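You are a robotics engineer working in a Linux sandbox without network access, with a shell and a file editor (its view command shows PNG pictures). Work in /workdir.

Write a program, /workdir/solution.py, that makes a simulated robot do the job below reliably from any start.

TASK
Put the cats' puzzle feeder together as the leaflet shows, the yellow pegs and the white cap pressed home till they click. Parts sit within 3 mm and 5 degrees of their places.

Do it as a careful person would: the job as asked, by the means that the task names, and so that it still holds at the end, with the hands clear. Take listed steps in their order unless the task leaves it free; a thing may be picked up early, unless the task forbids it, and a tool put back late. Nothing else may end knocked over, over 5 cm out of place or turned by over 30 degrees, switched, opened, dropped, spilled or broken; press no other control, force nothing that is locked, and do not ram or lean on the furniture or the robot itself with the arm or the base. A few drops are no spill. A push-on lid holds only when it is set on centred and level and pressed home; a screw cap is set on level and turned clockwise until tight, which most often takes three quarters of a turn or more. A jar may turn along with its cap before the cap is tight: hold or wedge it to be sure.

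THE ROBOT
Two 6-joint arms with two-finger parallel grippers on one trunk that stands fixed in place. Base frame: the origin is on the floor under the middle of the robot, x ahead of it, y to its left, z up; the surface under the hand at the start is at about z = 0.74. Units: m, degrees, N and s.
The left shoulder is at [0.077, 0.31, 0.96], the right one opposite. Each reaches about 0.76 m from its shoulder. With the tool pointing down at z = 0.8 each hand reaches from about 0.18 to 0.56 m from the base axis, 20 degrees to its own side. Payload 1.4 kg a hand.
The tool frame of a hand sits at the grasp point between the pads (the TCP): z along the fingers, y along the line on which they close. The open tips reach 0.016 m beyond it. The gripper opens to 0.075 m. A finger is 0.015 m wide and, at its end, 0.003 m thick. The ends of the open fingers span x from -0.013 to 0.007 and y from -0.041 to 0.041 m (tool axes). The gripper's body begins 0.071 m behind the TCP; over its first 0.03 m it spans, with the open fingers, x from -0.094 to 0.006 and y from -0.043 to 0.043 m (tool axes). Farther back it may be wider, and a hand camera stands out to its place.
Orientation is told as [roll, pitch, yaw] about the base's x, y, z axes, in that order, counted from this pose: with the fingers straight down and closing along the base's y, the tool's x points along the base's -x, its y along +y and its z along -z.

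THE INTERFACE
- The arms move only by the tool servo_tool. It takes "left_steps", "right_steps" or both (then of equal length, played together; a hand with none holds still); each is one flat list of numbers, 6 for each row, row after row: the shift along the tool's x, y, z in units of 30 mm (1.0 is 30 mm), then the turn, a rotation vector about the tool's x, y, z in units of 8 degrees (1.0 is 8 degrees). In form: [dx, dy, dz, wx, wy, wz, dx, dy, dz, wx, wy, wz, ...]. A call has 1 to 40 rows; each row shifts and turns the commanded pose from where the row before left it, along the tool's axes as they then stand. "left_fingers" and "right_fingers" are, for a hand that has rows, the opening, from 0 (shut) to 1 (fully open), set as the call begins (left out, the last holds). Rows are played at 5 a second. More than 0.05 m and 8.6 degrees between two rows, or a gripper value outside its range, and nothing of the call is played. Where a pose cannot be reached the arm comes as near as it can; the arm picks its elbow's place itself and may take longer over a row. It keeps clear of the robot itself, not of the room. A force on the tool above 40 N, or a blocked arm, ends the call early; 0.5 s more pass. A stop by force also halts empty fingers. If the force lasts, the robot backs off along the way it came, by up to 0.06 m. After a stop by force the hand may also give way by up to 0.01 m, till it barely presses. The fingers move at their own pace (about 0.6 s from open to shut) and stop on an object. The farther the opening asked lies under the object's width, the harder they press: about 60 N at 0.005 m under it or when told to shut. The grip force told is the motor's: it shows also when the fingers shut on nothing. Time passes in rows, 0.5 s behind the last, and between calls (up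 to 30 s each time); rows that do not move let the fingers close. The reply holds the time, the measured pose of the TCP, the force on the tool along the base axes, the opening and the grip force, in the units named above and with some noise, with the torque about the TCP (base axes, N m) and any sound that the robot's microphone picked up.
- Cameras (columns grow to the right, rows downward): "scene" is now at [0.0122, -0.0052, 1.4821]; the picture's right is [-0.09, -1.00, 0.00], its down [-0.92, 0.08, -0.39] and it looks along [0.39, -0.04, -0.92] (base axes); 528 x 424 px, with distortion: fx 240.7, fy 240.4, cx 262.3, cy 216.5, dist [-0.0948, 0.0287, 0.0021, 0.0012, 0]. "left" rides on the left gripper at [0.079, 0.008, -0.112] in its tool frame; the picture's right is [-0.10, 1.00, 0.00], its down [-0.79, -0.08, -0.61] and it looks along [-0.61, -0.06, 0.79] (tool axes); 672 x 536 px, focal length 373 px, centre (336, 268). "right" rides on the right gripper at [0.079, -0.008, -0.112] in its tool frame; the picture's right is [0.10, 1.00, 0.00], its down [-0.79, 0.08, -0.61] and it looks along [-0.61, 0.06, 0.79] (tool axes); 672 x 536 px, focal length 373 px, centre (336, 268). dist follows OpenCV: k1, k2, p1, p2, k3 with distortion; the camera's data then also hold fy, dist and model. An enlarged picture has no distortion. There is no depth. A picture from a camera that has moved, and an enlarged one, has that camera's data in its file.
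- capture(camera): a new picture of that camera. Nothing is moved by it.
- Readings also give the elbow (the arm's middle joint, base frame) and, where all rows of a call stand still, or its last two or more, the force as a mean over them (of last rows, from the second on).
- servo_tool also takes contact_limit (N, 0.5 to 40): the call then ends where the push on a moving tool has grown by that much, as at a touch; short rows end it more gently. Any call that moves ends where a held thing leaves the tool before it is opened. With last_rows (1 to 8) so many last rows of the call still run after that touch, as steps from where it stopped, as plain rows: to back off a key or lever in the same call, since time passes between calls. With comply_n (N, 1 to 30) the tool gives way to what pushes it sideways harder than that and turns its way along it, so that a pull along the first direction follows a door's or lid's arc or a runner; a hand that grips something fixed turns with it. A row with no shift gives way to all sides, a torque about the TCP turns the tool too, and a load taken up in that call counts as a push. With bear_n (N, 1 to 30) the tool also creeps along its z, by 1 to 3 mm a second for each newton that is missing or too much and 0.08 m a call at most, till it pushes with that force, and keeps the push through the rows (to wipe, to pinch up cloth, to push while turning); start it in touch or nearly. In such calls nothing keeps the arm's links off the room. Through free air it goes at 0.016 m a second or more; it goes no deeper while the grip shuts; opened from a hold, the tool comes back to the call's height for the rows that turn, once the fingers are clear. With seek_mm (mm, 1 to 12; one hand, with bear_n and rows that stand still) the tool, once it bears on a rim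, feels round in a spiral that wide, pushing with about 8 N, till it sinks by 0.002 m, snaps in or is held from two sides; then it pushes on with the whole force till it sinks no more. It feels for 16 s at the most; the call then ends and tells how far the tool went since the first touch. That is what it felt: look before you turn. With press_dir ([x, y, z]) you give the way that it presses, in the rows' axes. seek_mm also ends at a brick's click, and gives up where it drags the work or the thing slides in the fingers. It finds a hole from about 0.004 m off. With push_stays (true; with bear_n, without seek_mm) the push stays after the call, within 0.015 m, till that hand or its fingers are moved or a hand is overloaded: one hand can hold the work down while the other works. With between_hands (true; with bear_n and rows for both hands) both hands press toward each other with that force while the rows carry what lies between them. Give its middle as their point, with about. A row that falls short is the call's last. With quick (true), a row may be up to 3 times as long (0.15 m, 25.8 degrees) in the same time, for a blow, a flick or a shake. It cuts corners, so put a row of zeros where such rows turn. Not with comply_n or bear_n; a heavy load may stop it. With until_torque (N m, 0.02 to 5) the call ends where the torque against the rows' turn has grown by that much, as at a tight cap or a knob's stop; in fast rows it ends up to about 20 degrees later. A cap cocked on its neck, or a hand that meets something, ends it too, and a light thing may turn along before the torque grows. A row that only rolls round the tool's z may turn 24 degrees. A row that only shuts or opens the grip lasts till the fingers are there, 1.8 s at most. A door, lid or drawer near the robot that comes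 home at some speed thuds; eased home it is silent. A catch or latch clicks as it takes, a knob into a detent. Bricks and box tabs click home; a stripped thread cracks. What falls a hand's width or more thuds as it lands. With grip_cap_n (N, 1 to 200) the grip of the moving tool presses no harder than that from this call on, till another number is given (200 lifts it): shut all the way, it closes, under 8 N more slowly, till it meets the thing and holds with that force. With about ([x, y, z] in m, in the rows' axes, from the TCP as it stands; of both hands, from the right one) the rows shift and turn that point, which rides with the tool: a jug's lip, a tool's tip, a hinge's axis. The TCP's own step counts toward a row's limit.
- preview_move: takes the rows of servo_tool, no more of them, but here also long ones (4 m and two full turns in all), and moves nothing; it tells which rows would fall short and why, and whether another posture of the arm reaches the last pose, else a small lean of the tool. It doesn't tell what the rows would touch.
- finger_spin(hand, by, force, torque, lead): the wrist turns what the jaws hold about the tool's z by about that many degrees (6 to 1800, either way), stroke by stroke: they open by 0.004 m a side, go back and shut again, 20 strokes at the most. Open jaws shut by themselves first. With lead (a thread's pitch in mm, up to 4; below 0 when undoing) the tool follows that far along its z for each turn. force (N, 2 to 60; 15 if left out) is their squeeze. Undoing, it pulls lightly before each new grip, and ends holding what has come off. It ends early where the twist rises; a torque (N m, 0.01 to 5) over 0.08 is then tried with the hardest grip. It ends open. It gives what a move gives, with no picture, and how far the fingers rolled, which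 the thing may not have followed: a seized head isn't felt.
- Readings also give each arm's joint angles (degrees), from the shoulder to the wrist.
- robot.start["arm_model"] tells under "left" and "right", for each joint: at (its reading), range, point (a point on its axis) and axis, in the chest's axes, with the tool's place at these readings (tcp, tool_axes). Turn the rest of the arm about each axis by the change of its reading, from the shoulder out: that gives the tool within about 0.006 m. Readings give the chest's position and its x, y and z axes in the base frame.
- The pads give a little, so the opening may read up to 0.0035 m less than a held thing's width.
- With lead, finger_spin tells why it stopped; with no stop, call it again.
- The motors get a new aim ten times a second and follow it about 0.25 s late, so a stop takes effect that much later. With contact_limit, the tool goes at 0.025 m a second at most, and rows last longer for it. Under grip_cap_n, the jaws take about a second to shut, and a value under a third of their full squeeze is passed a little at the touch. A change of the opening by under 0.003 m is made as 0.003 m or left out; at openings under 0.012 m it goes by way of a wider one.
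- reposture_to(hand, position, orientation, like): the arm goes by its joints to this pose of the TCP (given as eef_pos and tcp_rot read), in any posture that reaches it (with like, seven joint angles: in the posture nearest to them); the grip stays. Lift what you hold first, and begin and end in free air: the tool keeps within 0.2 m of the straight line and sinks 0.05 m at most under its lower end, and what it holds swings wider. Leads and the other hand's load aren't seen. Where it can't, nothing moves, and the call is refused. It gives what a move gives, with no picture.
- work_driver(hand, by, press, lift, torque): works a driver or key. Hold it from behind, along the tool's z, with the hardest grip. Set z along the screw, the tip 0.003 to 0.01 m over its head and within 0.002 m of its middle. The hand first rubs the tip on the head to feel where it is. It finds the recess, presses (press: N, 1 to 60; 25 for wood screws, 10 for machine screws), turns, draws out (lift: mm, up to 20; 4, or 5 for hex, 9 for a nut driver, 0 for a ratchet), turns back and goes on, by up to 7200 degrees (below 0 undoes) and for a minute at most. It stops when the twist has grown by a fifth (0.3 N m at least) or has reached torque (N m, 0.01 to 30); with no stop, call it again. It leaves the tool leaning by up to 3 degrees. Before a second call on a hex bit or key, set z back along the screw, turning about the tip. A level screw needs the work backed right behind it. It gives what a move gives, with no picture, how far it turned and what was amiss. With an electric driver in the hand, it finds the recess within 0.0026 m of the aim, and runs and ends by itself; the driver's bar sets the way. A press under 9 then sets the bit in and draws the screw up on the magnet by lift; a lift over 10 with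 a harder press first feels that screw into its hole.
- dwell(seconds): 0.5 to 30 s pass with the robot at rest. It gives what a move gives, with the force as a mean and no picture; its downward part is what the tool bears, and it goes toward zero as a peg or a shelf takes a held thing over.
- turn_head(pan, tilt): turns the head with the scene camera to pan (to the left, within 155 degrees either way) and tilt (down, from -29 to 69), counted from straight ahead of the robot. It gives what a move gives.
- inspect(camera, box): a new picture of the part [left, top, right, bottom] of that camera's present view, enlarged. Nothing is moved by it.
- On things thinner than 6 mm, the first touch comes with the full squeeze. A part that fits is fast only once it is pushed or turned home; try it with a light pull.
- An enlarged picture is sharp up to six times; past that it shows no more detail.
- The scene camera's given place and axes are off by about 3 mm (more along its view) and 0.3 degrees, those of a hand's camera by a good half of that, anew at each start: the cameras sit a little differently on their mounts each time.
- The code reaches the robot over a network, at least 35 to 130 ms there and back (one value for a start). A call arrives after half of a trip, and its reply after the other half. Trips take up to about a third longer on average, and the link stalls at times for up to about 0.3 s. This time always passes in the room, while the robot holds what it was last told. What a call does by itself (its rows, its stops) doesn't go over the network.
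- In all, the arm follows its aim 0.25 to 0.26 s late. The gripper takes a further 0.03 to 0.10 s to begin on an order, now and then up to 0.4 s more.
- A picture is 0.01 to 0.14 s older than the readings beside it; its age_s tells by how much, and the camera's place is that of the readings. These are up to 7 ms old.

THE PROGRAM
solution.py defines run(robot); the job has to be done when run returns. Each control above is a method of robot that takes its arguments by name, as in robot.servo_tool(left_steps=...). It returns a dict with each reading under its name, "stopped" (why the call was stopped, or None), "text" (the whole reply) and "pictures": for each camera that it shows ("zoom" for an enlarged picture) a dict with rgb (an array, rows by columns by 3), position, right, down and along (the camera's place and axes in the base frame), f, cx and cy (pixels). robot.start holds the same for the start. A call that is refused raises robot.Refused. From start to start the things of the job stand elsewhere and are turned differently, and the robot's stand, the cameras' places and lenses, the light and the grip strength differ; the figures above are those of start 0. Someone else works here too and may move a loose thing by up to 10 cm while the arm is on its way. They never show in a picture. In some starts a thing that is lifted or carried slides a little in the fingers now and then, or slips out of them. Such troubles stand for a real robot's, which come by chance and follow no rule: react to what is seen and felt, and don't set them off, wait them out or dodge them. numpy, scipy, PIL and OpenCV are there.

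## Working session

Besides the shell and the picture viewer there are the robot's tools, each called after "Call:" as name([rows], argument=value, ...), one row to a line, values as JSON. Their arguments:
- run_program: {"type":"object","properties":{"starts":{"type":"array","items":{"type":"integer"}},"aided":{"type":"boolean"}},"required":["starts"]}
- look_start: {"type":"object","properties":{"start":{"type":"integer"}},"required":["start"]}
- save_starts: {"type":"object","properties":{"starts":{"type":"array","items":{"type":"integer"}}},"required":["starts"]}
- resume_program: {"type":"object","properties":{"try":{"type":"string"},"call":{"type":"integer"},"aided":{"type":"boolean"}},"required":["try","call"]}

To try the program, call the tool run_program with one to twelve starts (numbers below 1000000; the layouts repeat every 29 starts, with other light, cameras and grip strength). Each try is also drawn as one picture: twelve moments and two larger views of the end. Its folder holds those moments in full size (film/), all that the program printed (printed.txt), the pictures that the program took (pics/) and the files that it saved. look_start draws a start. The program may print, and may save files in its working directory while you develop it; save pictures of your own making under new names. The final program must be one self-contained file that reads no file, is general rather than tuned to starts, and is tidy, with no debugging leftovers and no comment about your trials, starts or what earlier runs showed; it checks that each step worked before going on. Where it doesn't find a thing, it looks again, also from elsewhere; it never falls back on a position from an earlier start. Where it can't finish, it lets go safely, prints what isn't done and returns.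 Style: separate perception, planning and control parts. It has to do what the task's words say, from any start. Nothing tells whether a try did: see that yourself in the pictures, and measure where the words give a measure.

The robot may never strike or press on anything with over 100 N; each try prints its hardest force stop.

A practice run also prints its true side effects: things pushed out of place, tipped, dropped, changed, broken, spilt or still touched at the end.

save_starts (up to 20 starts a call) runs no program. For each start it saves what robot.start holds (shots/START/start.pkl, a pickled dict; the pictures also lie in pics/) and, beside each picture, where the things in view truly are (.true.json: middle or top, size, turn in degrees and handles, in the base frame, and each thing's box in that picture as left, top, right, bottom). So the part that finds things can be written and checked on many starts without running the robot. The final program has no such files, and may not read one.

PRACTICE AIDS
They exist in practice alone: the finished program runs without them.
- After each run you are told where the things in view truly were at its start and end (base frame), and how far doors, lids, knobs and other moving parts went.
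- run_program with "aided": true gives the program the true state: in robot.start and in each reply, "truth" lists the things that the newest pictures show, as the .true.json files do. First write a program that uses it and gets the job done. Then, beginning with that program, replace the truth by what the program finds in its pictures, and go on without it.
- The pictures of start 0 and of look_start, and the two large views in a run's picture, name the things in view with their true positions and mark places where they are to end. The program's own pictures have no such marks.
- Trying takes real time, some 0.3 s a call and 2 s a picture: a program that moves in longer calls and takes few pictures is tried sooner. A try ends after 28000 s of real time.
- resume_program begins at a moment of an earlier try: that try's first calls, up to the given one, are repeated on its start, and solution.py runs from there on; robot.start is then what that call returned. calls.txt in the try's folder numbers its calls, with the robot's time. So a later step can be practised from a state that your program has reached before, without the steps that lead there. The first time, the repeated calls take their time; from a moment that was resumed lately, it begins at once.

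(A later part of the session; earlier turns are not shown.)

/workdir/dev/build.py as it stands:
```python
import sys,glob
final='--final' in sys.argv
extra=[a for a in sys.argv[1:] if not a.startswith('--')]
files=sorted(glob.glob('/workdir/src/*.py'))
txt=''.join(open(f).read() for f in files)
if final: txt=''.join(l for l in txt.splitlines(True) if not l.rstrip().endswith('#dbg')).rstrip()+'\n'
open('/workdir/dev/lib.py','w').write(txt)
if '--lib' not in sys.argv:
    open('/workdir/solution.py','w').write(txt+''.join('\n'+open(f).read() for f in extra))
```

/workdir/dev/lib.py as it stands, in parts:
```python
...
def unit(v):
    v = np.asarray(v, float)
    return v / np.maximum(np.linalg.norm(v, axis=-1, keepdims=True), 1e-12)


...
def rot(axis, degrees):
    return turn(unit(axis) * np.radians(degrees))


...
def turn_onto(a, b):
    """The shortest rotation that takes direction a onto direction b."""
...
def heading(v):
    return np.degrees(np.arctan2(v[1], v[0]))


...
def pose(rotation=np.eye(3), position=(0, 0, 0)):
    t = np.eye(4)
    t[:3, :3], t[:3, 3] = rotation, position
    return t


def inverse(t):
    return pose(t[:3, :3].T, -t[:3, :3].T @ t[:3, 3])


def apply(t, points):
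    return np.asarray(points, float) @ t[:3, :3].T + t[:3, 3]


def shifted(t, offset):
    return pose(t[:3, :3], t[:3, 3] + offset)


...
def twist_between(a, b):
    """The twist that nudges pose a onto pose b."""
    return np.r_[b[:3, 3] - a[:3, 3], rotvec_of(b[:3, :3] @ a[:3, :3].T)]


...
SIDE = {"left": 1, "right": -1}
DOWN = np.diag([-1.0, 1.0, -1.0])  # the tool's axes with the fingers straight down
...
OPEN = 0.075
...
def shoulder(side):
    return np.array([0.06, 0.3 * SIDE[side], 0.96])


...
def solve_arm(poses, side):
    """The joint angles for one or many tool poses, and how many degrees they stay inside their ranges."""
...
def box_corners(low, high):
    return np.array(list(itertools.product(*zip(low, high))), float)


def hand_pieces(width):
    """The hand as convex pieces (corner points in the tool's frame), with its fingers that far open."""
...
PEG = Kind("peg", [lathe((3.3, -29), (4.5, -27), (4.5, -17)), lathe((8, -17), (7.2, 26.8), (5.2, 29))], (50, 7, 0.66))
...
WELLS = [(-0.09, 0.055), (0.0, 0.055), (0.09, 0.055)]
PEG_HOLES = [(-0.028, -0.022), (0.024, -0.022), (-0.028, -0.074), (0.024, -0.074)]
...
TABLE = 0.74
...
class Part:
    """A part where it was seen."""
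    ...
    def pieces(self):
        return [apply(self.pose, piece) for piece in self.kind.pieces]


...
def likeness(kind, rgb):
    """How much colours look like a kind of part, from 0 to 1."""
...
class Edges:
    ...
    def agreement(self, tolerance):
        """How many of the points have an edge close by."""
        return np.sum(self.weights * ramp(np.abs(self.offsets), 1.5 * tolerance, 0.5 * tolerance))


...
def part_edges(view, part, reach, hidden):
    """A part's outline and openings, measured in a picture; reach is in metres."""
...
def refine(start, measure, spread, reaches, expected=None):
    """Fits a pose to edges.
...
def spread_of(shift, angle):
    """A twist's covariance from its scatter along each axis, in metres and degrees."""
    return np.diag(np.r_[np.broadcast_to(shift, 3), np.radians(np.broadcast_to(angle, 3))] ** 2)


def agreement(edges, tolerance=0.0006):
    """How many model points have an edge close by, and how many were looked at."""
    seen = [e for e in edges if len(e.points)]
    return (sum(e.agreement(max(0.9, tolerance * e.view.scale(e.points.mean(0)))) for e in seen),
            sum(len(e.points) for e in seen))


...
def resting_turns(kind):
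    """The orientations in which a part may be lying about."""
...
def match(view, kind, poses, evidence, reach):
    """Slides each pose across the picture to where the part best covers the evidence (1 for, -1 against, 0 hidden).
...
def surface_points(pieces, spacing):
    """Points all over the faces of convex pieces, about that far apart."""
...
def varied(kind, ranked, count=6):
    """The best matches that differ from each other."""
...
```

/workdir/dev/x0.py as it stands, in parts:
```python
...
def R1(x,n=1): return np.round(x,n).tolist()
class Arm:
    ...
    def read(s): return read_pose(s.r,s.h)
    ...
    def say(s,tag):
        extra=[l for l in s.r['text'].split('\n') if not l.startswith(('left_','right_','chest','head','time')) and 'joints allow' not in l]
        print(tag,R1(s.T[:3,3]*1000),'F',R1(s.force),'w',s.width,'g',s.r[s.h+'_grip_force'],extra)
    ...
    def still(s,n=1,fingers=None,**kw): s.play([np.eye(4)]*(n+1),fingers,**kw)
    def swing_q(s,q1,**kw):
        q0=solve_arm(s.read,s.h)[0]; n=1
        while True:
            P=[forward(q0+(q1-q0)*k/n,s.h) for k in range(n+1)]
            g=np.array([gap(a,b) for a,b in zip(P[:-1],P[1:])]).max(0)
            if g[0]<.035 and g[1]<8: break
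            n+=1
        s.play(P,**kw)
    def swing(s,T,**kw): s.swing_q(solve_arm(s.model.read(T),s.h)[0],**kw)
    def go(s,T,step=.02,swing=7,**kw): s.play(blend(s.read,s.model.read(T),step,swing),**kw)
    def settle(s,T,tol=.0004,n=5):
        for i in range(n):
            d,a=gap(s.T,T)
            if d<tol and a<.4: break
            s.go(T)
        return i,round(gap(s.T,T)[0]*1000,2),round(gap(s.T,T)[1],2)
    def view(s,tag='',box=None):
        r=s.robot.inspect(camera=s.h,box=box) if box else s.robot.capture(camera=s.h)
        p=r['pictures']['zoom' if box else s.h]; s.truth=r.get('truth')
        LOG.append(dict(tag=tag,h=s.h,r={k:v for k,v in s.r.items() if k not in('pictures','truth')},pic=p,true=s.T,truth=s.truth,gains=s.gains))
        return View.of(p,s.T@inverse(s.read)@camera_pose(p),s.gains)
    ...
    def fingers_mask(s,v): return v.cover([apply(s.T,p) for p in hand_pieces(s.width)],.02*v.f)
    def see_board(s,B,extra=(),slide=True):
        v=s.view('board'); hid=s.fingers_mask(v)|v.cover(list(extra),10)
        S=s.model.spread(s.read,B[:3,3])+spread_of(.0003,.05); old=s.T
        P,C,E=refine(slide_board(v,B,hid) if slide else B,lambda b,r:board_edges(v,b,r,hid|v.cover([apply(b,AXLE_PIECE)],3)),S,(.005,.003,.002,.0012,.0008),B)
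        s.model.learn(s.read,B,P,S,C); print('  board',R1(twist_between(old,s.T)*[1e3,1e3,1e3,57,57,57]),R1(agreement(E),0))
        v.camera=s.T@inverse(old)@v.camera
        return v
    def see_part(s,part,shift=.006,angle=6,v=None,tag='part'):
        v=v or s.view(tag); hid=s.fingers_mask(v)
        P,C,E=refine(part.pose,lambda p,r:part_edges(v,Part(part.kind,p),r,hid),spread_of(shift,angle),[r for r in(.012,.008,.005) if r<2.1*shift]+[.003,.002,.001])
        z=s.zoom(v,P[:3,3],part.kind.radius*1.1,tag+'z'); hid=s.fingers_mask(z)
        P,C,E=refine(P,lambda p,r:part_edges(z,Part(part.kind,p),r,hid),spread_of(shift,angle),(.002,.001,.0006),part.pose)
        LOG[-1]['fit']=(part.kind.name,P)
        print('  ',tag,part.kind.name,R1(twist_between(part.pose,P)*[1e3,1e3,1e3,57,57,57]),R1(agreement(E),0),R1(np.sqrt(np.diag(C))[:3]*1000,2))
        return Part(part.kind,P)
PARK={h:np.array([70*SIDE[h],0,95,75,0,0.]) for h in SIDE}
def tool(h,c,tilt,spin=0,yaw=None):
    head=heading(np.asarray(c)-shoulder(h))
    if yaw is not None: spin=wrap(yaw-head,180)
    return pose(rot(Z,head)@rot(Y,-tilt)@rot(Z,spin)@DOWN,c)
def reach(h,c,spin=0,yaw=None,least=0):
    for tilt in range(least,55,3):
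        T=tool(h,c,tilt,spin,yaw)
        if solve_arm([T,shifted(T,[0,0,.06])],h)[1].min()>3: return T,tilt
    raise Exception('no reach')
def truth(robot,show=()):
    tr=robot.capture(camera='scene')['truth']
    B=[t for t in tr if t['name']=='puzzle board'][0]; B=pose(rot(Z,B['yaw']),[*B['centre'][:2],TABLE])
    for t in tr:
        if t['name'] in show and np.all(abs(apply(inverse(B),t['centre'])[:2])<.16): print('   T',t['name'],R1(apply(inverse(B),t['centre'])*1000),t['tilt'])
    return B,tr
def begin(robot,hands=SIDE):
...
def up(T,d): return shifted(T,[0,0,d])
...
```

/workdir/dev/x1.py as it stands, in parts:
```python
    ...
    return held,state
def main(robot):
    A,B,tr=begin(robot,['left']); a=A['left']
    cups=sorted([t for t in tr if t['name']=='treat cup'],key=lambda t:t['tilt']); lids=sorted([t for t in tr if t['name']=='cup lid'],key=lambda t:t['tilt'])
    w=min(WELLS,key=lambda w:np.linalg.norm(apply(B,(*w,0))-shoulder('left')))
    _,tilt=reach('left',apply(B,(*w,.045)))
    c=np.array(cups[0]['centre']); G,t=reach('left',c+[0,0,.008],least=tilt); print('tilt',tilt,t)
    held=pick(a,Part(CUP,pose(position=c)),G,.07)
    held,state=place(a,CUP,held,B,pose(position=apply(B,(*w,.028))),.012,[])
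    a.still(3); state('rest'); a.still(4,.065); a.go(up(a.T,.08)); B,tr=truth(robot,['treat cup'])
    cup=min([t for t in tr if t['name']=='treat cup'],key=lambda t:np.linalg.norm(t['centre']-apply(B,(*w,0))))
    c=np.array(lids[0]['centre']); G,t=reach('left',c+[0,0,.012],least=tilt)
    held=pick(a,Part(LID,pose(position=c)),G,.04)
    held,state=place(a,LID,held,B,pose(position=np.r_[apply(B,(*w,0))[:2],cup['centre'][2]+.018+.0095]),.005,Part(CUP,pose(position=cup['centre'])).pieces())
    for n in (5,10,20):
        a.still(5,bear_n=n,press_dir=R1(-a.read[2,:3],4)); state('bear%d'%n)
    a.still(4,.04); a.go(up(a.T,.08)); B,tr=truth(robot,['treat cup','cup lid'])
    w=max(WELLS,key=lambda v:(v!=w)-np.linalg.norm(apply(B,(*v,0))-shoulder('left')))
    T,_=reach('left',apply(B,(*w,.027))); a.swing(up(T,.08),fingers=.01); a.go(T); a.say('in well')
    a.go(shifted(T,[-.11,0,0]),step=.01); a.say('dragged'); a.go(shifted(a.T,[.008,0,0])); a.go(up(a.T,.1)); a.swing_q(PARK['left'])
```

Call:
run_program(starts=[4,13], aided=true)

```text
start 4: the program ran to its end; ended at 121 s after 97 calls; force stops 0; side effects: none; picture: runs/007_start4/film.png
truly, at the start (base frame, m): puzzle board middle [0.508, 0.083, 0.773], turned -52.0 degrees; treat cup middle [0.247, 0.261, 0.758], turned 166.0 degrees; cup lid middle [0.4, 0.384, 0.76], turned -166.0 degrees; treat cup middle [0.532, 0.345, 0.764], turned -53.0 degrees; cup lid middle [0.532, 0.465, 0.758], turned -35.0 degrees; cup lid middle [0.634, 0.44, 0.76], turned 141.0 degrees; paw tunnel middle [0.564, -0.151, 0.768], turned 176.0 degrees; paddle spinner middle [0.515, -0.32, 0.76], turned -45.0 degrees; puzzle peg middle [0.348, -0.232, 0.748], turned 155.0 degrees; puzzle peg middle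 [0.689, -0.31, 0.747], turned -177.0 degrees; puzzle peg middle [0.424, -0.434, 0.748], turned -96.0 degrees; puzzle peg middle [0.66, -0.256, 0.752], turned 46.0 degrees; axle cap middle [0.306, -0.323, 0.749], turned -24.0 degrees; cup board middle [0.53, 0.375, 0.743], turned -90.0 degrees; spinner board middle [0.53, -0.285, 0.75], turned -90.0 degrees
truly, at the end (base frame, m): puzzle board middle [0.461, 0.08, 0.773], turned -45.0 degrees; treat cup middle [0.437, 0.183, 0.77], turned 172.0 degrees; cup lid middle [0.4, 0.384, 0.76], turned -166.0 degrees; treat cup middle [0.532, 0.345, 0.764], turned -53.0 degrees; cup lid middle [0.532, 0.465, 0.758], turned -35.0 degrees; treat cup middle [0.613, 0.335, 0.764], turned -90.0 degrees; cup lid middle [0.438, 0.183, 0.795], turned 112.0 degrees; paw tunnel middle [0.564, -0.151, 0.768], turned 176.0 degrees; paddle spinner middle [0.515, -0.32, 0.76], turned -45.0 degrees; puzzle peg middle [0.348, -0.232, 0.748], turned 155.0 degrees; puzzle peg middle [0.689, -0.31, 0.747], turned -177.0 degrees; puzzle peg middle [0.424, -0.434, 0.748], turned -96.0 degrees; puzzle peg middle [0.66, -0.256, 0.752], turned 46.0 degrees; axle cap middle [0.306, -0.323, 0.749], turned -24.0 degrees
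, 189.8, 789.9] F [-0.1, 0.2, -0.5] w 0.0449 g 60.4 []
STOP [496.1, 189.6, 789.0] F [-7.5, 2.1, -0.3] w 0.0449 g 60.2 ["stopped in row 2 (left hand): the force on the tool changed by as much as was asked; the commanded pose now lies on the row's line, as far along as the tool got"]
down [-0.3, 0.5, 12.4] [496.1, 189.6, 789.0] F [-7.5, 2.1, -0.3] w 0.0449 g 60.2 ["stopped in row 2 (left hand): the force on the tool changed by as much as was asked; the commanded pose now lies on the row's line, as far along as the tool got"]
rest [1.2, 0.7, 13.5] [497.5, 189.8, 790.0] F [-2.9, 0.8, -0.1] w 0.0449 g 59.4 []
   T treat cup [-90.9, 55.8, 30.0] 0
   part lid [-0.1, 4.1, -2.0, 0.9, -0.5, -0.9] [91.0, 92.0] [0.33, 0.08, 0.33]
  settle (4, np.float64(7.16), np.float64(0.54))
  settle (4, np.float64(0.84), np.float64(0.49))
grip [634.0, 444.3, 770.3] F [-1.2, -0.2, 1.2] w 0.0134 g 60.0 []
lifted [631.8, 444.5, 845.6] F [-0.9, -0.3, 2.6] w 0.0134 g 60.1 ["left hand out of reach, approached as far as the arm can: row 5 (row 5: the arm can't take that pose from this posture; short by 0.012 m and 0.0 degrees)"]
  board [-1.6, -0.1, 0.5, -0.2, -0.1, -0.3] [201.0, 229.0]
   held lid [-1.2, -1.4, -0.1, -1.3, -0.6, -0.5] [54.0, 68.0] [0.3, 0.12, 0.24]
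  settle (4, np.float64(1.01), np.float64(0.25))
  board [0.3, 0.7, -0.4, -0.0, 0.0, 0.1] [179.0, 203.0]
   held lid [0.1, 0.1, -0.4, -0.2, -0.1, -0.3] [55.0, 69.0] [0.29, 0.11, 0.25]
  settle (4, np.float64(0.41), np.float64(0.3))
above [0.2, 0.5, 7.9] [497.7, 189.4, 818.2] F [1.0, -0.3, 0.1] w 0.0134 g 60.0 []
STOP [496.1, 190.2, 814.7] F [1.0, -0.2, -0.2] w 0.0134 g 60.2 ["stopped in row 3 (left hand): the force on the tool changed by as much as was asked; the commanded pose now lies on the row's line, as far along as the tool got"]
down [-1.5, 1.3, 4.4] [496.1, 190.2, 814.7] F [1.0, -0.2, -0.2] w 0.0134 g 60.2 ["stopped in row 3 (left hand): the force on the tool changed by as much as was asked; the commanded pose now lies on the row's line, as far along as the tool got"]
bear5 [1.9, 0.4, -4.5] [499.4, 189.3, 805.8] F [-0.5, 0.2, 1.8] w 0.0134 g 60.2 []
bear10 [3.8, -0.5, -6.0] [501.2, 188.5, 804.3] F [-1.8, 0.7, 7.6] w 0.0134 g 59.4 []
bear20 [3.5, -1.0, -7.0] [500.9, 188.0, 803.3] F [-4.8, 1.4, 15.9] w 0.0134 g 60.2 []
   T treat cup [-89.5, 56.0, 30.0] 0
   T cup lid [-88.9, 56.8, 55.0] 0
in well [550.6, 115.9, 771.0] F [-0.4, 0.3, 1.1] w 0.009 g 0.1 []
dragged [478.1, 115.5, 772.7] F [8.5, -0.4, 0.7] w 0.0088 g 0.0 []

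start 13: the program ran to its end; ended at 110 s after 96 calls; force stops 0; side effects: none; picture: runs/007_start13/film.png
truly, at the start (base frame, m): puzzle board middle [0.434, 0.07, 0.773], turned -19.0 degrees; treat cup middle [0.39, 0.264, 0.758], turned -81.0 degrees; cup lid middle [0.273, 0.347, 0.754], turned 131.0 degrees; treat cup middle [0.541, 0.355, 0.764], turned 27.0 degrees; cup lid middle [0.541, 0.451, 0.76], turned -120.0 degrees; treat cup middle [0.613, 0.335, 0.764], turned -90.0 degrees; cup lid middle [0.613, 0.417, 0.76], turned -90.0 degrees; paw tunnel middle [0.617, -0.395, 0.767], turned 163.0 degrees; paddle spinner middle [0.522, -0.286, 0.76], turned -114.0 degrees; puzzle peg middle [0.442, -0.287, 0.753], turned 38.0 degrees; puzzle peg middle [0.671, -0.263, 0.747], turned 2.0 degrees; puzzle peg middle [0.586, -0.208, 0.753], turned -89.0 degrees; puzzle peg middle [0.448, -0.357, 0.753], turned -64.0 degrees; axle cap middle [0.435, -0.32, 0.755], turned 0.0 degrees; cup board middle [0.53, 0.375, 0.743], turned -90.0 degrees; spinner board middle [0.53, -0.285, 0.75], turned -90.0 degrees
truly, at the end (base frame, m): puzzle board middle [0.389, 0.065, 0.773], turned -12.0 degrees; treat cup middle [0.312, 0.137, 0.77], turned -93.0 degrees; cup lid middle [0.313, 0.136, 0.795], turned 98.0 degrees; treat cup middle [0.541, 0.355, 0.764], turned 27.0 degrees; cup lid middle [0.541, 0.451, 0.76], turned -120.0 degrees; treat cup middle [0.613, 0.335, 0.764], turned -90.0 degrees; cup lid middle [0.613, 0.417, 0.76], turned -90.0 degrees; paw tunnel middle [0.617, -0.395, 0.767], turned 163.0 degrees; paddle spinner middle [0.522, -0.286, 0.76], turned -114.0 degrees; puzzle peg middle [0.442, -0.287, 0.753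], turned 38.0 degrees; puzzle peg middle [0.671, -0.263, 0.747], turned 2.0 degrees; puzzle peg middle [0.586, -0.208, 0.753], turned -89.0 degrees; puzzle peg middle [0.448, -0.357, 0.753], turned -64.0 degrees; axle cap middle [0.435, -0.32, 0.755], turned 0.0 degrees
1.0]
   held cup [0.6, 0.2, 0.4, 0.1, -0.1, 1.4] [53.0, 95.0] [0.49, 0.29, 0.58]
  settle (4, np.float64(0.5), np.float64(0.28))
above [0.1, 0.8, 15.4] [366.7, 151.5, 791.7] F [-0.1, -0.2, -0.7] w 0.0446 g 49.5 []
STOP [367.0, 150.1, 777.4] F [-0.4, -0.2, 0.5] w 0.0446 g 50.1 ["stopped in row 7 (left hand): the force on the tool changed by as much as was asked; the commanded pose now lies on the row's line, as far along as the tool got"]
down [0.5, -0.7, 1.1] [367.0, 150.1, 777.4] F [-0.4, -0.2, 0.5] w 0.0446 g 50.1 ["stopped in row 7 (left hand): the force on the tool changed by as much as was asked; the commanded pose now lies on the row's line, as far along as the tool got"]
rest [0.6, -0.4, 1.0] [367.1, 150.4, 777.3] F [-1.7, 0.7, 0.5] w 0.0446 g 49.6 []
   T treat cup [-90.4, 56.7, 30.0] 0
   part lid [-0.0, 4.3, -0.4, 0.8, -0.1, -0.9] [90.0, 92.0] [0.15, 0.1, 0.43]
  settle (4, np.float64(0.57), np.float64(0.2))
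  settle (4, np.float64(0.58), np.float64(0.22))
grip [274.2, 351.1, 766.5] F [-0.3, -0.3, -0.3] w 0.0134 g 49.9 []
lifted [272.6, 350.7, 855.5] F [1.6, 2.0, -1.7] w 0.0134 g 49.9 []
  board [-0.2, 0.8, 0.2, 0.0, 0.1, 0.2] [131.0, 177.0]
   held lid [-1.6, 0.7, 0.1, -0.9, 0.3, -1.0] [71.0, 71.0] [0.13, 0.11, 0.31]
  settle (4, np.float64(0.41), np.float64(0.16))
  board [-0.1, -0.2, -0.2, -0.0, 0.0, -0.0] [127.0, 170.0]
   held lid [0.1, 0.3, 0.1, -0.1, 0.1, -0.6] [71.0, 71.0] [0.13, 0.11, 0.31]
  settle (4, np.float64(0.37), np.float64(0.2))
above [0.2, 0.0, 7.7] [369.3, 149.3, 818.0] F [-1.4, 0.8, -0.2] w 0.0134 g 49.7 []
STOP [368.5, 149.2, 812.5] F [-0.6, -0.3, -0.4] w 0.0134 g 50.1 ["stopped in row 4 (left hand): the force on the tool changed by as much as was asked; the commanded pose now lies on the row's line, as far along as the tool got"]
down [-0.6, -0.1, 2.2] [368.5, 149.2, 812.5] F [-0.6, -0.3, -0.4] w 0.0134 g 50.1 ["stopped in row 4 (left hand): the force on the tool changed by as much as was asked; the commanded pose now lies on the row's line, as far along as the tool got"]
bear5 [1.6, -1.1, -4.9] [370.6, 148.3, 805.4] F [0.4, -0.1, 3.1] w 0.0134 g 49.5 []
bear10 [1.5, -1.4, -5.4] [370.5, 148.0, 804.9] F [1.4, -0.2, 8.8] w 0.0134 g 50.1 []
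bear20 [1.5, -1.2, -6.1] [370.5, 148.2, 804.2] F [1.3, 0.0, 15.4] w 0.0134 g 50.3 []
   T treat cup [-89.7, 54.8, 30.0] 0
   T cup lid [-89.4, 53.8, 56.0] 0
in well [449.7, 121.8, 769.7] F [-6.6, 3.2, 2.3] w 0.0106 g 0.1 []
dragged [381.4, 115.7, 768.3] F [9.0, -1.4, 0.1] w 0.0102 g 0.1 []
```

```bash
cd /workdir && cut -c1-200 runs/007_start4/printed.txt | head -24; cut -c1-200 runs/007_start13/printed.txt | head -18
```

```text
  board [1.2, 5.0, -3.2, 0.6, -0.0, 0.1] [215.0, 254.0]
  board [-3.5, -4.4, -0.9, 0.3, -0.1, -0.2] [224.0, 267.0]
  board [0.6, 1.1, 0.2, 0.0, 0.0, 0.2] [214.0, 256.0]
tilt 0 0
   part cup [-2.6, 0.9, -3.6, 0.5, 1.0, -0.7] [111.0, 162.0] [0.26, 0.13, 0.38]
  settle (3, np.float64(0.36), np.float64(0.28))
  settle (4, np.float64(0.33), np.float64(0.33))
grip [244.2, 262.2, 762.6] F [0.3, -0.2, -0.0] w 0.0449 g 60.1 []
lifted [243.5, 262.6, 850.3] F [-0.3, -0.1, -0.8] w 0.0449 g 60.2 []
  board [2.5, -0.1, 1.0, -0.2, -0.2, 0.2] [120.0, 145.0]
   held cup [-0.2, -1.0, -0.5, -0.2, -0.6, 0.2] [56.0, 97.0] [0.55, 0.15, 0.54]
  settle (3, np.float64(0.23), np.float64(0.13))
  board [-0.4, -1.5, -0.1, -0.0, 0.0, -0.1] [98.0, 123.0]
   held cup [-0.5, -0.1, 0.2, 0.1, 0.2, -0.0] [57.0, 99.0] [0.54, 0.15, 0.56]
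  settle (4, np.float64(2.9), np.float64(0.25))
above [-0.0, 0.7, 13.3] [496.4, 189.8, 789.9] F [-0.1, 0.2, -0.5] w 0.0449 g 60.4 []
STOP [496.1, 189.6, 789.0] F [-7.5, 2.1, -0.3] w 0.0449 g 60.2 ["stopped in row 2 (left hand): the force on the tool changed by as much as was asked; the commanded pose now lies on the row's line, as 
down [-0.3, 0.5, 12.4] [496.1, 189.6, 789.0] F [-7.5, 2.1, -0.3] w 0.0449 g 60.2 ["stopped in row 2 (left hand): the force on the tool changed by as much as was asked; the commanded pose now lies on t
rest [1.2, 0.7, 13.5] [497.5, 189.8, 790.0] F [-2.9, 0.8, -0.1] w 0.0449 g 59.4 []
   T treat cup [-90.9, 55.8, 30.0] 0
   part lid [-0.1, 4.1, -2.0, 0.9, -0.5, -0.9] [91.0, 92.0] [0.33, 0.08, 0.33]
  settle (4, np.float64(7.16), np.float64(0.54))
  settle (4, np.float64(0.84), np.float64(0.49))
grip [634.0, 444.3, 770.3] F [-1.2, -0.2, 1.2] w 0.0134 g 60.0 []
  board [4.6, -1.0, -4.7, 2.1, -0.9, -4.0] [244.0, 292.0]
  board [-3.8, -0.3, -1.1, 0.3, -0.1, -0.0] [266.0, 312.0]
  board [-0.2, 0.8, 0.5, 0.1, -0.1, 0.1] [209.0, 248.0]
tilt 0 0
   part cup [1.0, 4.1, -4.7, 0.3, 1.5, -0.4] [103.0, 156.0] [0.28, 0.12, 0.37]
  settle (4, np.float64(1.18), np.float64(0.26))
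  settle (4, np.float64(0.33), np.float64(0.22))
grip [391.2, 267.9, 761.4] F [0.3, 0.1, 0.1] w 0.0446 g 50.0 []
lifted [390.0, 267.6, 849.1] F [1.1, 0.9, -1.3] w 0.0446 g 49.7 []
  board [-1.0, -2.1, -0.1, -0.2, -0.0, -0.1] [124.0, 157.0]
   held cup [-0.2, 0.2, -0.6, -0.5, -1.2, 1.2] [56.0, 98.0] [0.48, 0.28, 0.53]
  settle (2, np.float64(0.28), np.float64(0.3))
  board [0.3, -0.5, -0.3, -0.0, -0.1, -0.1] [101.0, 131.0]
   held cup [0.6, 0.2, 0.4, 0.1, -0.1, 1.4] [53.0, 95.0] [0.49, 0.29, 0.58]
  settle (4, np.float64(0.5), np.float64(0.28))
above [0.1, 0.8, 15.4] [366.7, 151.5, 791.7] F [-0.1, -0.2, -0.7] w 0.0446 g 49.5 []
STOP [367.0, 150.1, 777.4] F [-0.4, -0.2, 0.5] w 0.0446 g 50.1 ["stopped in row 7 (left hand): the force on the tool changed by as much as was asked; the commanded pose now lies on the row's line, as 
down [0.5, -0.7, 1.1] [367.0, 150.1, 777.4] F [-0.4, -0.2, 0.5] w 0.0446 g 50.1 ["stopped in row 7 (left hand): the force on the tool changed by as much as was asked; the commanded pose now lies on th
```

View /workdir/runs/007_start4/film.png

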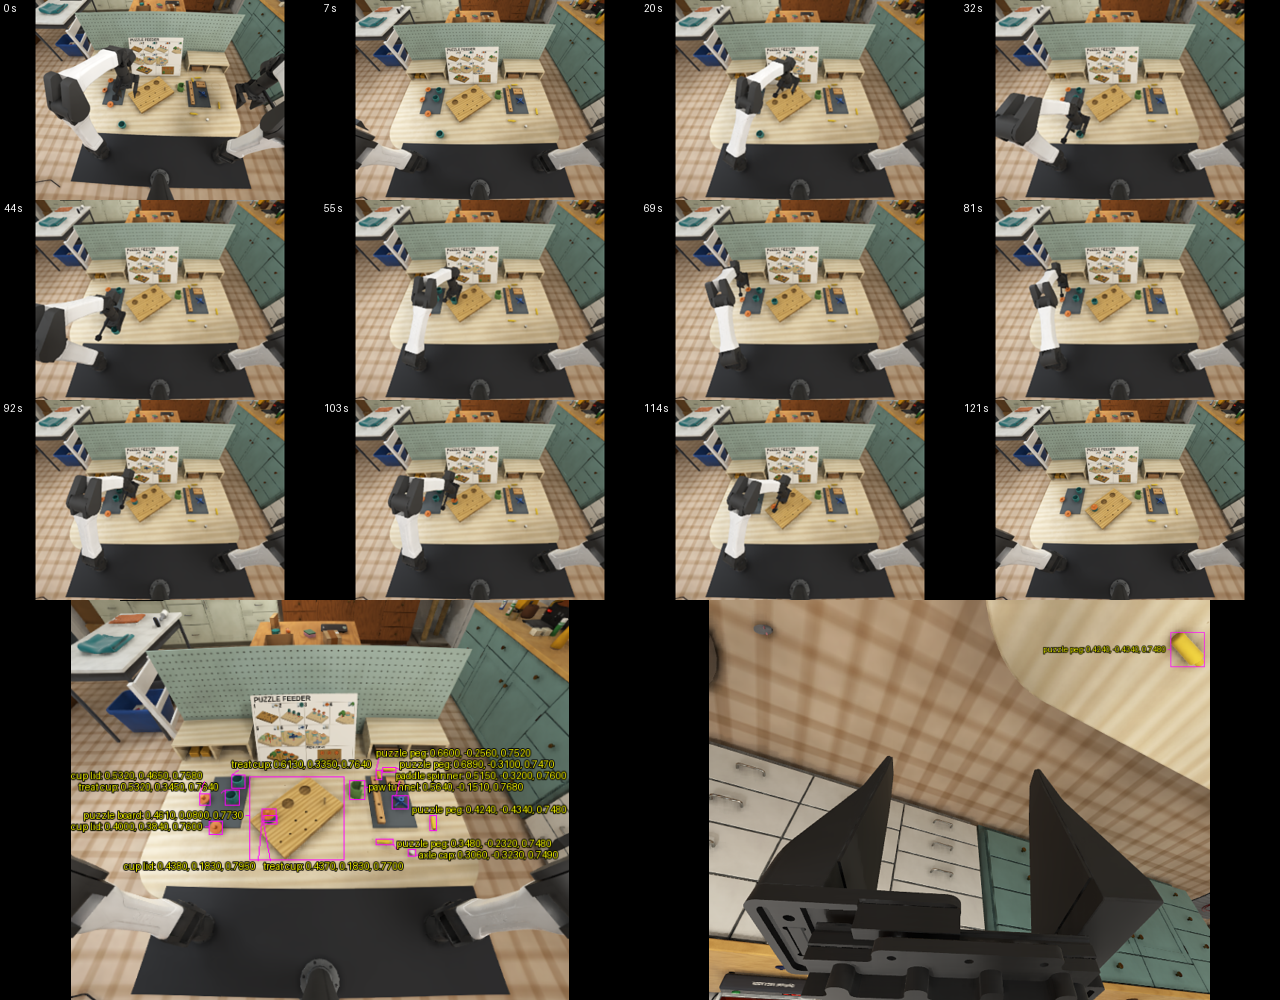

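```bash
cd /workdir && python3 - <<'E'
s=open('dev/x1.py').read()
open('dev/x1b.py','w').write(s[:s.index('def main')])
E
cat > dev/x2.py <<'E'
def creep(a,T,dz0,dz1,step=.003,log=None):
    """descend in small steps, correcting sideways"""
    out=[]
    for dz in np.arange(dz0,dz1-1e-6,-step):
        a.go(up(T,dz)); out.append(R1(twist_between(T,a.T)[:3]*1000))
    print('  creep',out)
def find_by_hand(a,kind,c,tag='find'):
    T,_=reach(a.h,np.array(c)+[0,0,.07]); a.swing(up(T,.03),fingers=OPEN); a.go(T); v=a.view(tag); hid=a.fingers_mask(v)
    like=likeness(kind,v.rgb)
    ranked=match(v,kind,[pose(t,c) for t in resting_turns(kind)],(2*like-1)*~hid,.012); best=None
    for g in varied(kind,ranked):
        P,C,E=refine(g,lambda p,r:part_edges(v,Part(kind,p),r,hid),spread_of(.006,10),(.005,.003,.002,.001)); n,m=agreement(E)
        if best is None or n/(m+10)>best[0]: best=(n/(m+10),P)
    return a.see_part(Part(kind,best[1]),.003,4,v)
def hand_points(width):
    return surface_points(hand_pieces(width)+[box_corners((.07,-.022,-.14),(.1,.022,-.105)),box_corners((-.09,-.04,-.17),(.0,.04,-.1))],.008)
def main(robot):
    A,B,tr=begin(robot); l,r=A['left'],A['right']; r.swing_q(PARK['right'])
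    for it in range(3):
        d=np.array([.36,0,TABLE])-B[:3,3]; print('board',R1(B[:3,3]*1000),round(heading(B[:3,0])))
        if np.linalg.norm(d)<.03: break
        hw=[(h,apply(B,(*w,0))) for w in WELLS for h in SIDE]; hw=[(h,w) for h,w in hw if np.linalg.norm((w-shoulder(h))[:2])<.6]
        h,w=max(hw,key=lambda p:abs(unit(p[1]-B[:3,3])@unit(d))+.3*(unit(p[1]-B[:3,3])@unit(d))); a=A[h]
        T,_=reach(h,w+[0,0,.030]); a.swing(up(T,.08),fingers=.01); a.see_board(B); a.go(T); a.settle(T,.001); a.say('in well')
        for k in np.linspace(0,1,6)[1:]: a.go(shifted(T,k*(d+unit(d)*.015)),step=.01); a.say('drag')
        a.go(shifted(a.T,-.012*unit(d))); a.go(up(a.T,.1)); a.swing_q(PARK[h]); B,tr=truth(robot)
    pegs=sorted([t for t in tr if t['name']=='puzzle peg'],key=lambda t:np.linalg.norm(t['centre']-shoulder('right')))
    from scipy.spatial import cKDTree
    for n,t in enumerate(pegs[:2]):
        p=find_by_hand(r,PEG,t['centre']); ax=p.pose[:3,2]
        G,tilt=reach('right',apply(p.pose,(0,0,-.008))+[0,0,.010],yaw=heading(ax))
        r.go(up(G,.03),fingers=.035); r.settle(up(G,.03),.001); creep(r,G,.012,0,.004); r.still(6,0.); r.say('grip'); held=inverse(r.T)@p.pose
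        r.go(up(r.T,.1))
        # handover search
        HG,HR=hand_points(.016),hand_points(.035); tree=cKDTree(HG); cands=[]
        for spin in range(0,360,30):
            take=pose(rot(Z,spin)@DOWN,[0,0,.027]); rel=held@take
            clear=tree.query(apply(rel,HR))[0].min()
            if clear<.006: continue
            Ts=np.array([tool('right',[x,-.02,.89],f,s)@pose(rot(X,k)) for x in(.3,.36) for f in range(0,91,15) for s in range(-105,106,15) for k in range(-60,61,15)])
            q1,m1=solve_arm(Ts,'right'); q2,m2=solve_arm(Ts@rel,'left'); m3=solve_arm(Ts@rel@pose(position=[0,0,-.05]),'left')[1]
            sc=np.minimum(np.minimum(m1,m2),m3)-200*np.maximum(0,np.maximum(Ts[:,2,2],(Ts@rel)[:,2,2])+.3); i=np.argmax(sc); cands.append((sc[i]+500*min(clear,.015),clear,spin,Ts[i],take,q1[i],q2[i]))
        sc,clear,spin,TG,take,q1,q2=max(cands,key=lambda c:c[0]); print('handover',round(sc),round(clear*1000),spin,R1(q1,0),R1(q2,0))
        r.swing(TG); r.say('present')
        p=r.see_part(Part(PEG,r.T@held),.002,4,tag='held')
        l.swing(p.pose@take@pose(position=[0,0,-.1]),fingers=.04); l.go(p.pose@take@pose(position=[0,0,-.035])); l.say('pre')
        p=l.see_part(p,.005,3,tag='offered'); robot.capture(camera='scene')
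        l.settle(p.pose@take@pose(position=[0,0,-.02]),.001); l.go(p.pose@take,step=.008); print(l.settle(p.pose@take,.001)); l.say('at')
        l.still(6,0.); l.say('took'); robot.capture(camera='scene'); held=inverse(l.T)@p.pose
        r.still(3,.04); r.go(r.T@pose(position=[0,0,-.06])); r.say('back'); r.swing_q(PARK['right'])
        tgt=pose(position=apply(B,(*PEG_HOLES[n],.039)))
        cs=[pose(rot(Z,y),tgt[:3,3]) for y in range(0,360,10)]; q,m=solve_arm([up(c@inverse(held),.05) for c in cs],'left'); tgt=cs[int(np.argmax(np.minimum(m,8)-.02*abs(q[:,5])))]
        l.swing(up(tgt@inverse(held),.09)); l.go(up(tgt@inverse(held),.026))
        for i in range(2):
            v=l.see_board(B,Part(PEG,l.T@held).pieces(),slide=i==0)
            held=inverse(l.T)@l.see_part(Part(PEG,l.T@held),.002,3,v,'held').pose
            P=l.T@held; tgt=pose(turn_onto(P[:3,2],Z)@P[:3,:3],tgt[:3,3])
            if i==0: l.settle(up(tgt@inverse(held),.026),.001)
        creep(l,tgt@inverse(held),.024,.012)
        def state(tag): l.say(tag+' '+str(R1(((l.T@held)[:3,3]-tgt[:3,3])*1000)))
        for f in (4,10,20,30):
            l.still(5,bear_n=f,press_dir=R1(-l.read[2,:3],4)); state('bear%d'%f)
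        l.still(4,.04); l.go(up(l.T,.08)); l.swing_q(PARK['left']); B,tr=truth(robot,['puzzle peg'])
E
python3 dev/build.py dev/x0.py dev/x1b.py dev/x2.py
```

```text
(no output)
```

Call:
run_program(starts=[4], aided=true)

```text
start 4: the program ran to its end; ended at 282 s after 191 calls; force stops 0; side effects: none; picture: runs/008_start4/film.png
truly, at the start (base frame, m): puzzle board middle [0.508, 0.083, 0.773], turned -52.0 degrees; treat cup middle [0.247, 0.261, 0.758], turned 166.0 degrees; cup lid middle [0.4, 0.384, 0.76], turned -166.0 degrees; treat cup middle [0.532, 0.345, 0.764], turned -53.0 degrees; cup lid middle [0.532, 0.465, 0.758], turned -35.0 degrees; cup lid middle [0.634, 0.44, 0.76], turned 141.0 degrees; paw tunnel middle [0.564, -0.151, 0.768], turned 176.0 degrees; paddle spinner middle [0.515, -0.32, 0.76], turned -45.0 degrees; puzzle peg middle [0.348, -0.232, 0.748], turned 155.0 degrees; puzzle peg middle [0.689, -0.31, 0.747], turned -177.0 degrees; puzzle peg middle [0.424, -0.434, 0.748], turned -96.0 degrees; puzzle peg middle [0.66, -0.256, 0.752], turned 46.0 degrees; axle cap middle [0.306, -0.323, 0.749], turned -24.0 degrees; cup board middle [0.53, 0.375, 0.743], turned -90.0 degrees; spinner board middle [0.53, -0.285, 0.75], turned -90.0 degrees
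truly, at the end (base frame, m): puzzle board middle [0.465, 0.057, 0.773], turned -52.0 degrees; treat cup middle [0.247, 0.261, 0.758], turned 166.0 degrees; cup lid middle [0.4, 0.384, 0.76], turned -166.0 degrees; treat cup middle [0.532, 0.345, 0.764], turned -53.0 degrees; cup lid middle [0.532, 0.465, 0.758], turned -35.0 degrees; treat cup middle [0.613, 0.335, 0.764], turned -90.0 degrees; cup lid middle [0.634, 0.44, 0.76], turned 141.0 degrees; paw tunnel middle [0.564, -0.151, 0.768], turned 176.0 degrees; paddle spinner middle [0.515, -0.32, 0.76], turned -45.0 degrees; puzzle peg middle [0.431, 0.065, 0.783], turned 149.0 degrees; puzzle peg middle [0.689, -0.31, 0.747], turned -177.0 degrees; puzzle peg middle [0.462, 0.025, 0.783], turned -101.0 degrees; puzzle peg middle [0.66, -0.256, 0.752], turned 46.0 degrees; axle cap middle [0.306, -0.323, 0.749], turned -24.0 degrees
 0.1, 0.1] w 0.0134 g 59.6 []
back [310.2, -33.1, 919.1] F [1.6, 2.1, -0.7] w 0.0399 g 0.0 []
  board [0.6, -1.3, -0.8, 0.1, -0.0, 0.6] [212.0, 248.0]
   held peg [-0.0, -0.3, 0.3, -1.7, -0.9, -0.8] [17.0, 27.0] [0.51, 0.38, 1.06]
  board [1.0, 0.9, -0.1, 0.0, -0.1, 0.2] [202.0, 239.0]
   held peg [0.4, -0.5, 0.8, -0.4, -0.3, 0.2] [15.0, 26.0] [0.54, 0.35, 1.14]
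  creep [[-0.9, 0.8, 24.1], [1.9, -1.0, 20.6], [-3.1, 1.9, 14.3], [2.8, -1.2, 19.0], [0.7, -0.0, 11.4]]
bear4 [-0.1, -1.0, 9.6] [433.7, 63.5, 814.2] F [1.7, -0.6, 2.6] w 0.0134 g 59.7 []
bear10 [0.1, -1.3, 7.5] [433.9, 63.2, 812.1] F [-0.2, 0.4, 6.3] w 0.0134 g 60.0 []
bear20 [0.3, -1.0, 3.4] [434.1, 63.6, 808.0] F [1.1, -0.5, 12.3] w 0.0134 g 59.8 []
bear30 [-0.0, -0.9, -2.6] [433.7, 63.7, 802.0] F [1.4, -1.0, 19.2] w 0.0134 g 59.7 ['heard: snap']
   T puzzle peg [-27.6, -21.4, 43.0] 1
   part peg [-0.4, 0.4, 1.3, 0.1, -2.0, 0.3] [85.0, 90.0] [0.33, 0.12, 0.87]
  creep [[1.6, -0.9, 15.6], [-1.3, -0.1, 6.9], [-0.8, 0.6, 5.0], [1.7, -0.6, 0.8]]
grip [426.1, -441.0, 750.6] F [0.8, -0.1, 0.3] w 0.0145 g 59.9 []
handover 6 14 150 [30.0, 14.0, 150.0, -43.0, 19.0, -96.0] [-45.0, 9.0, 156.0, -61.0, -3.0, -3.0]
present [362.8, -19.2, 889.7] F [2.6, 1.1, -2.7] w 0.0145 g 60.7 []
   held peg [-0.7, 1.7, 2.4, -0.3, 0.7, -2.4] [22.0, 53.0] [0.88, 0.43, 0.48]
pre [323.6, 42.7, 902.9] F [-0.8, 3.4, 2.2] w 0.0405 g 0.1 []
   offered peg [-1.9, -0.9, -1.2, 0.1, -0.3, 1.1] [5.0, 59.0] [3.08, 3.12, 3.13]
(1, np.float64(0.27), np.float64(0.36))
at [342.5, 14.7, 895.6] F [-0.3, 0.0, -0.6] w 0.0405 g 0.0 []
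took [343.6, 16.3, 895.5] F [0.0, -0.1, -0.3] w 0.0128 g 60.3 []
back [328.1, -60.4, 920.6] F [4.4, 1.0, -1.5] w 0.0394 g 0.1 []
  board [0.5, 0.8, -0.9, 0.3, -0.0, 0.1] [234.0, 308.0]
   held peg [-4.3, -0.8, -0.8, -0.6, 1.8, -0.1] [12.0, 33.0] [0.64, 0.43, 1.31]
  board [0.4, 0.1, 0.2, -0.1, -0.1, 0.1] [234.0, 294.0]
   held peg [-1.6, -1.7, -3.0, -2.9, 3.3, 0.6] [13.0, 40.0] [0.64, 0.45, 1.47]
  creep [[0.4, 1.9, 19.4], [0.1, -0.7, 21.7], [0.5, -1.3, 19.3], [-1.0, 0.0, 14.8], [-1.2, 0.2, 14.0]]
bear4 [-1.1, 0.3, 12.2] [465.5, 25.8, 823.1] F [1.8, -0.9, 3.4] w 0.0126 g 60.1 []
bear10 [-1.5, -0.1, 9.5] [465.0, 25.4, 820.4] F [1.2, -0.5, 6.6] w 0.0126 g 59.4 []
bear20 [-1.7, -0.3, 5.9] [465.0, 25.4, 816.8] F [1.9, -0.2, 13.2] w 0.0126 g 60.3 []
bear30 [-1.4, -0.5, 0.9] [465.3, 25.6, 811.8] F [0.5, 1.4, 18.3] w 0.0126 g 60.2 ['heard: snap']
   T puzzle peg [-27.2, -21.9, 43.0] 1
   T puzzle peg [23.4, -22.1, 43.0] 3
```

```bash
cd /workdir && cut -c1-260 $(ls -d runs/*_start4 | tail -1)/printed.txt | tail -n +7
```

```text
board [508.0, 83.0, 740.0] -52
  board [-0.1, -1.4, 0.9, -0.1, -0.0, -0.1] [169.0, 201.0]
in well [551.8, 116.1, 770.2] F [9.9, -2.4, -1.5] w 0.0092 g 0.1 []
drag [536.1, 108.2, 769.3] F [5.4, 0.2, -1.0] w 0.009 g 0.1 []
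drag [486.2, 67.8, 780.7] F [6.0, -1.5, 1.4] w 0.0094 g 0.7 []
drag [463.9, 62.8, 779.7] F [-2.4, 3.3, 4.1] w 0.0094 g 0.3 []
drag [433.2, 44.3, 779.6] F [5.4, 0.1, 5.9] w 0.0092 g 0.1 []
drag [380.1, 22.1, 773.3] F [-0.3, 1.0, 2.8] w 0.0092 g 0.0 []
board [496.0, 75.0, 740.0] -52
  board [0.3, -0.2, -0.3, 0.0, -0.0, -0.1] [170.0, 203.0]
in well [539.6, 108.7, 768.5] F [7.7, -2.0, -1.1] w 0.0092 g 0.1 []
drag [523.6, 101.3, 769.9] F [-2.6, 3.4, -1.9] w 0.0092 g 0.0 []
drag [482.4, 66.6, 780.4] F [5.7, -3.2, -0.1] w 0.0092 g 0.1 []
drag [459.3, 57.2, 780.0] F [7.5, -2.1, 2.1] w 0.0094 g 1.1 []
drag [432.3, 42.5, 779.6] F [5.2, 1.0, 6.8] w 0.0092 g 0.1 []
drag [397.8, 23.3, 779.4] F [5.3, 0.8, 6.9] w 0.0095 g 1.2 []
board [486.0, 68.0, 740.0] -52
  board [0.0, 0.3, -0.2, -0.0, -0.0, -0.1] [174.0, 207.0]
in well [528.7, 101.5, 770.7] F [-2.2, 0.5, 0.5] w 0.0092 g 0.0 []
drag [514.7, 94.1, 767.3] F [3.6, 1.3, -0.5] w 0.009 g 0.1 []
drag [498.6, 83.2, 776.6] F [7.0, 3.4, 2.7] w 0.0087 g 0.1 []
drag [424.2, 36.2, 780.9] F [2.2, -0.9, 0.1] w 0.0092 g 0.0 []
drag [420.8, 36.2, 779.9] F [4.2, -2.2, 4.7] w 0.0092 g 0.1 []
drag [408.9, 30.2, 779.8] F [5.4, -0.4, 6.5] w 0.0092 g 0.1 []
   part peg [0.4, -0.2, 0.4, -0.0, -1.0, -0.3] [77.0, 94.0] [0.21, 0.11, 0.57]
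  creep [[1.2, 0.0, 12.1], [-0.6, 0.0, 7.3], [0.2, 0.9, 4.8], [0.4, 0.9, 0.9]]
grip [343.1, -241.1, 752.7] F [0.6, 0.1, 0.7] w 0.015 g 59.3 []
handover 41 7 270 [60.0, 15.0, 136.0, -26.0, -40.0, 23.0] [-22.0, 31.0, 103.0, 28.0, -50.0, 55.0]
present [362.2, -21.1, 894.7] F [0.8, 1.5, -0.6] w 0.015 g 60.2 []
   held peg [-2.2, 2.7, 0.5, 0.4, 1.5, -1.6] [10.0, 23.0] [1.46, 1.22, 0.15]
pre [378.0, 39.2, 934.5] F [3.4, 1.1, 0.8] w 0.0401 g 0.2 []
   offered peg [-0.8, -7.0, -2.3, -1.6, -0.5, 0.6] [20.0, 59.0] [1.43, 1.95, 2.08]
(4, np.float64(0.98), np.float64(0.25))
at [372.0, 4.6, 908.1] F [0.1, 0.6, 0.2] w 0.0401 g 0.1 []
took [372.1, 4.5, 908.2] F [1.2, 0.1, 0.1] w 0.0134 g 59.6 []
back [310.2, -33.1, 919.1] F [1.6, 2.1, -0.7] w 0.0399 g 0.0 []
  board [0.6, -1.3, -0.8, 0.1, -0.0, 0.6] [212.0, 248.0]
   held peg [-0.0, -0.3, 0.3, -1.7, -0.9, -0.8] [17.0, 27.0] [0.51, 0.38, 1.06]
  board [1.0, 0.9, -0.1, 0.0, -0.1, 0.2] [202.0, 239.0]
   held peg [0.4, -0.5, 0.8, -0.4, -0.3, 0.2] [15.0, 26.0] [0.54, 0.35, 1.14]
  creep [[-0.9, 0.8, 24.1], [1.9, -1.0, 20.6], [-3.1, 1.9, 14.3], [2.8, -1.2, 19.0], [0.7, -0.0, 11.4]]
bear4 [-0.1, -1.0, 9.6] [433.7, 63.5, 814.2] F [1.7, -0.6, 2.6] w 0.0134 g 59.7 []
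bear10 [0.1, -1.3, 7.5] [433.9, 63.2, 812.1] F [-0.2, 0.4, 6.3] w 0.0134 g 60.0 []
bear20 [0.3, -1.0, 3.4] [434.1, 63.6, 808.0] F [1.1, -0.5, 12.3] w 0.0134 g 59.8 []
bear30 [-0.0, -0.9, -2.6] [433.7, 63.7, 802.0] F [1.4, -1.0, 19.2] w 0.0134 g 59.7 ['heard: snap']
   T puzzle peg [-27.6, -21.4, 43.0] 1
   part peg [-0.4, 0.4, 1.3, 0.1, -2.0, 0.3] [85.0, 90.0] [0.33, 0.12, 0.87]
  creep [[1.6, -0.9, 15.6], [-1.3, -0.1, 6.9], [-0.8, 0.6, 5.0], [1.7, -0.6, 0.8]]
grip [426.1, -441.0, 750.6] F [0.8, -0.1, 0.3] w 0.0145 g 59.9 []
handover 6 14 150 [30.0, 14.0, 150.0, -43.0, 19.0, -96.0] [-45.0, 9.0, 156.0, -61.0, -3.0, -3.0]
present [362.8, -19.2, 889.7] F [2.6, 1.1, -2.7] w 0.0145 g 60.7 []
   held peg [-0.7, 1.7, 2.4, -0.3, 0.7, -2.4] [22.0, 53.0] [0.88, 0.43, 0.48]
pre [323.6, 42.7, 902.9] F [-0.8, 3.4, 2.2] w 0.0405 g 0.1 []
   offered peg [-1.9, -0.9, -1.2, 0.1, -0.3, 1.1] [5.0, 59.0] [3.08, 3.12, 3.13]
(1, np.float64(0.27), np.float64(0.36))
at [342.5, 14.7, 895.6] F [-0.3, 0.0, -0.6] w 0.0405 g 0.0 []
took [343.6, 16.3, 895.5] F [0.0, -0.1, -0.3] w 0.0128 g 60.3 []
back [328.1, -60.4, 920.6] F [4.4, 1.0, -1.5] w 0.0394 g 0.1 []
  board [0.5, 0.8, -0.9, 0.3, -0.0, 0.1] [234.0, 308.0]
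   held peg [-4.3, -0.8, -0.8, -0.6, 1.8, -0.1] [12.0, 33.0] [0.64, 0.43, 1.31]
  board [0.4, 0.1, 0.2, -0.1, -0.1, 0.1] [234.0, 294.0]
   held peg [-1.6, -1.7, -3.0, -2.9, 3.3, 0.6] [13.0, 40.0] [0.64, 0.45, 1.47]
  creep [[0.4, 1.9, 19.4], [0.1, -0.7, 21.7], [0.5, -1.3, 19.3], [-1.0, 0.0, 14.8], [-1.2, 0.2, 14.0]]
bear4 [-1.1, 0.3, 12.2] [465.5, 25.8, 823.1] F [1.8, -0.9, 3.4] w 0.0126 g 60.1 []
bear10 [-1.5, -0.1, 9.5] [465.0, 25.4, 820.4] F [1.2, -0.5, 6.6] w 0.0126 g 59.4 []
bear20 [-1.7, -0.3, 5.9] [465.0, 25.4, 816.8] F [1.9, -0.2, 13.2] w 0.0126 g 60.3 []
bear30 [-1.4, -0.5, 0.9] [465.3, 25.6, 811.8] F [0.5, 1.4, 18.3] w 0.0126 g 60.2 ['heard: snap']
   T puzzle peg [-27.2, -21.9, 43.0] 1
   T puzzle peg [23.4, -22.1, 43.0] 3
```

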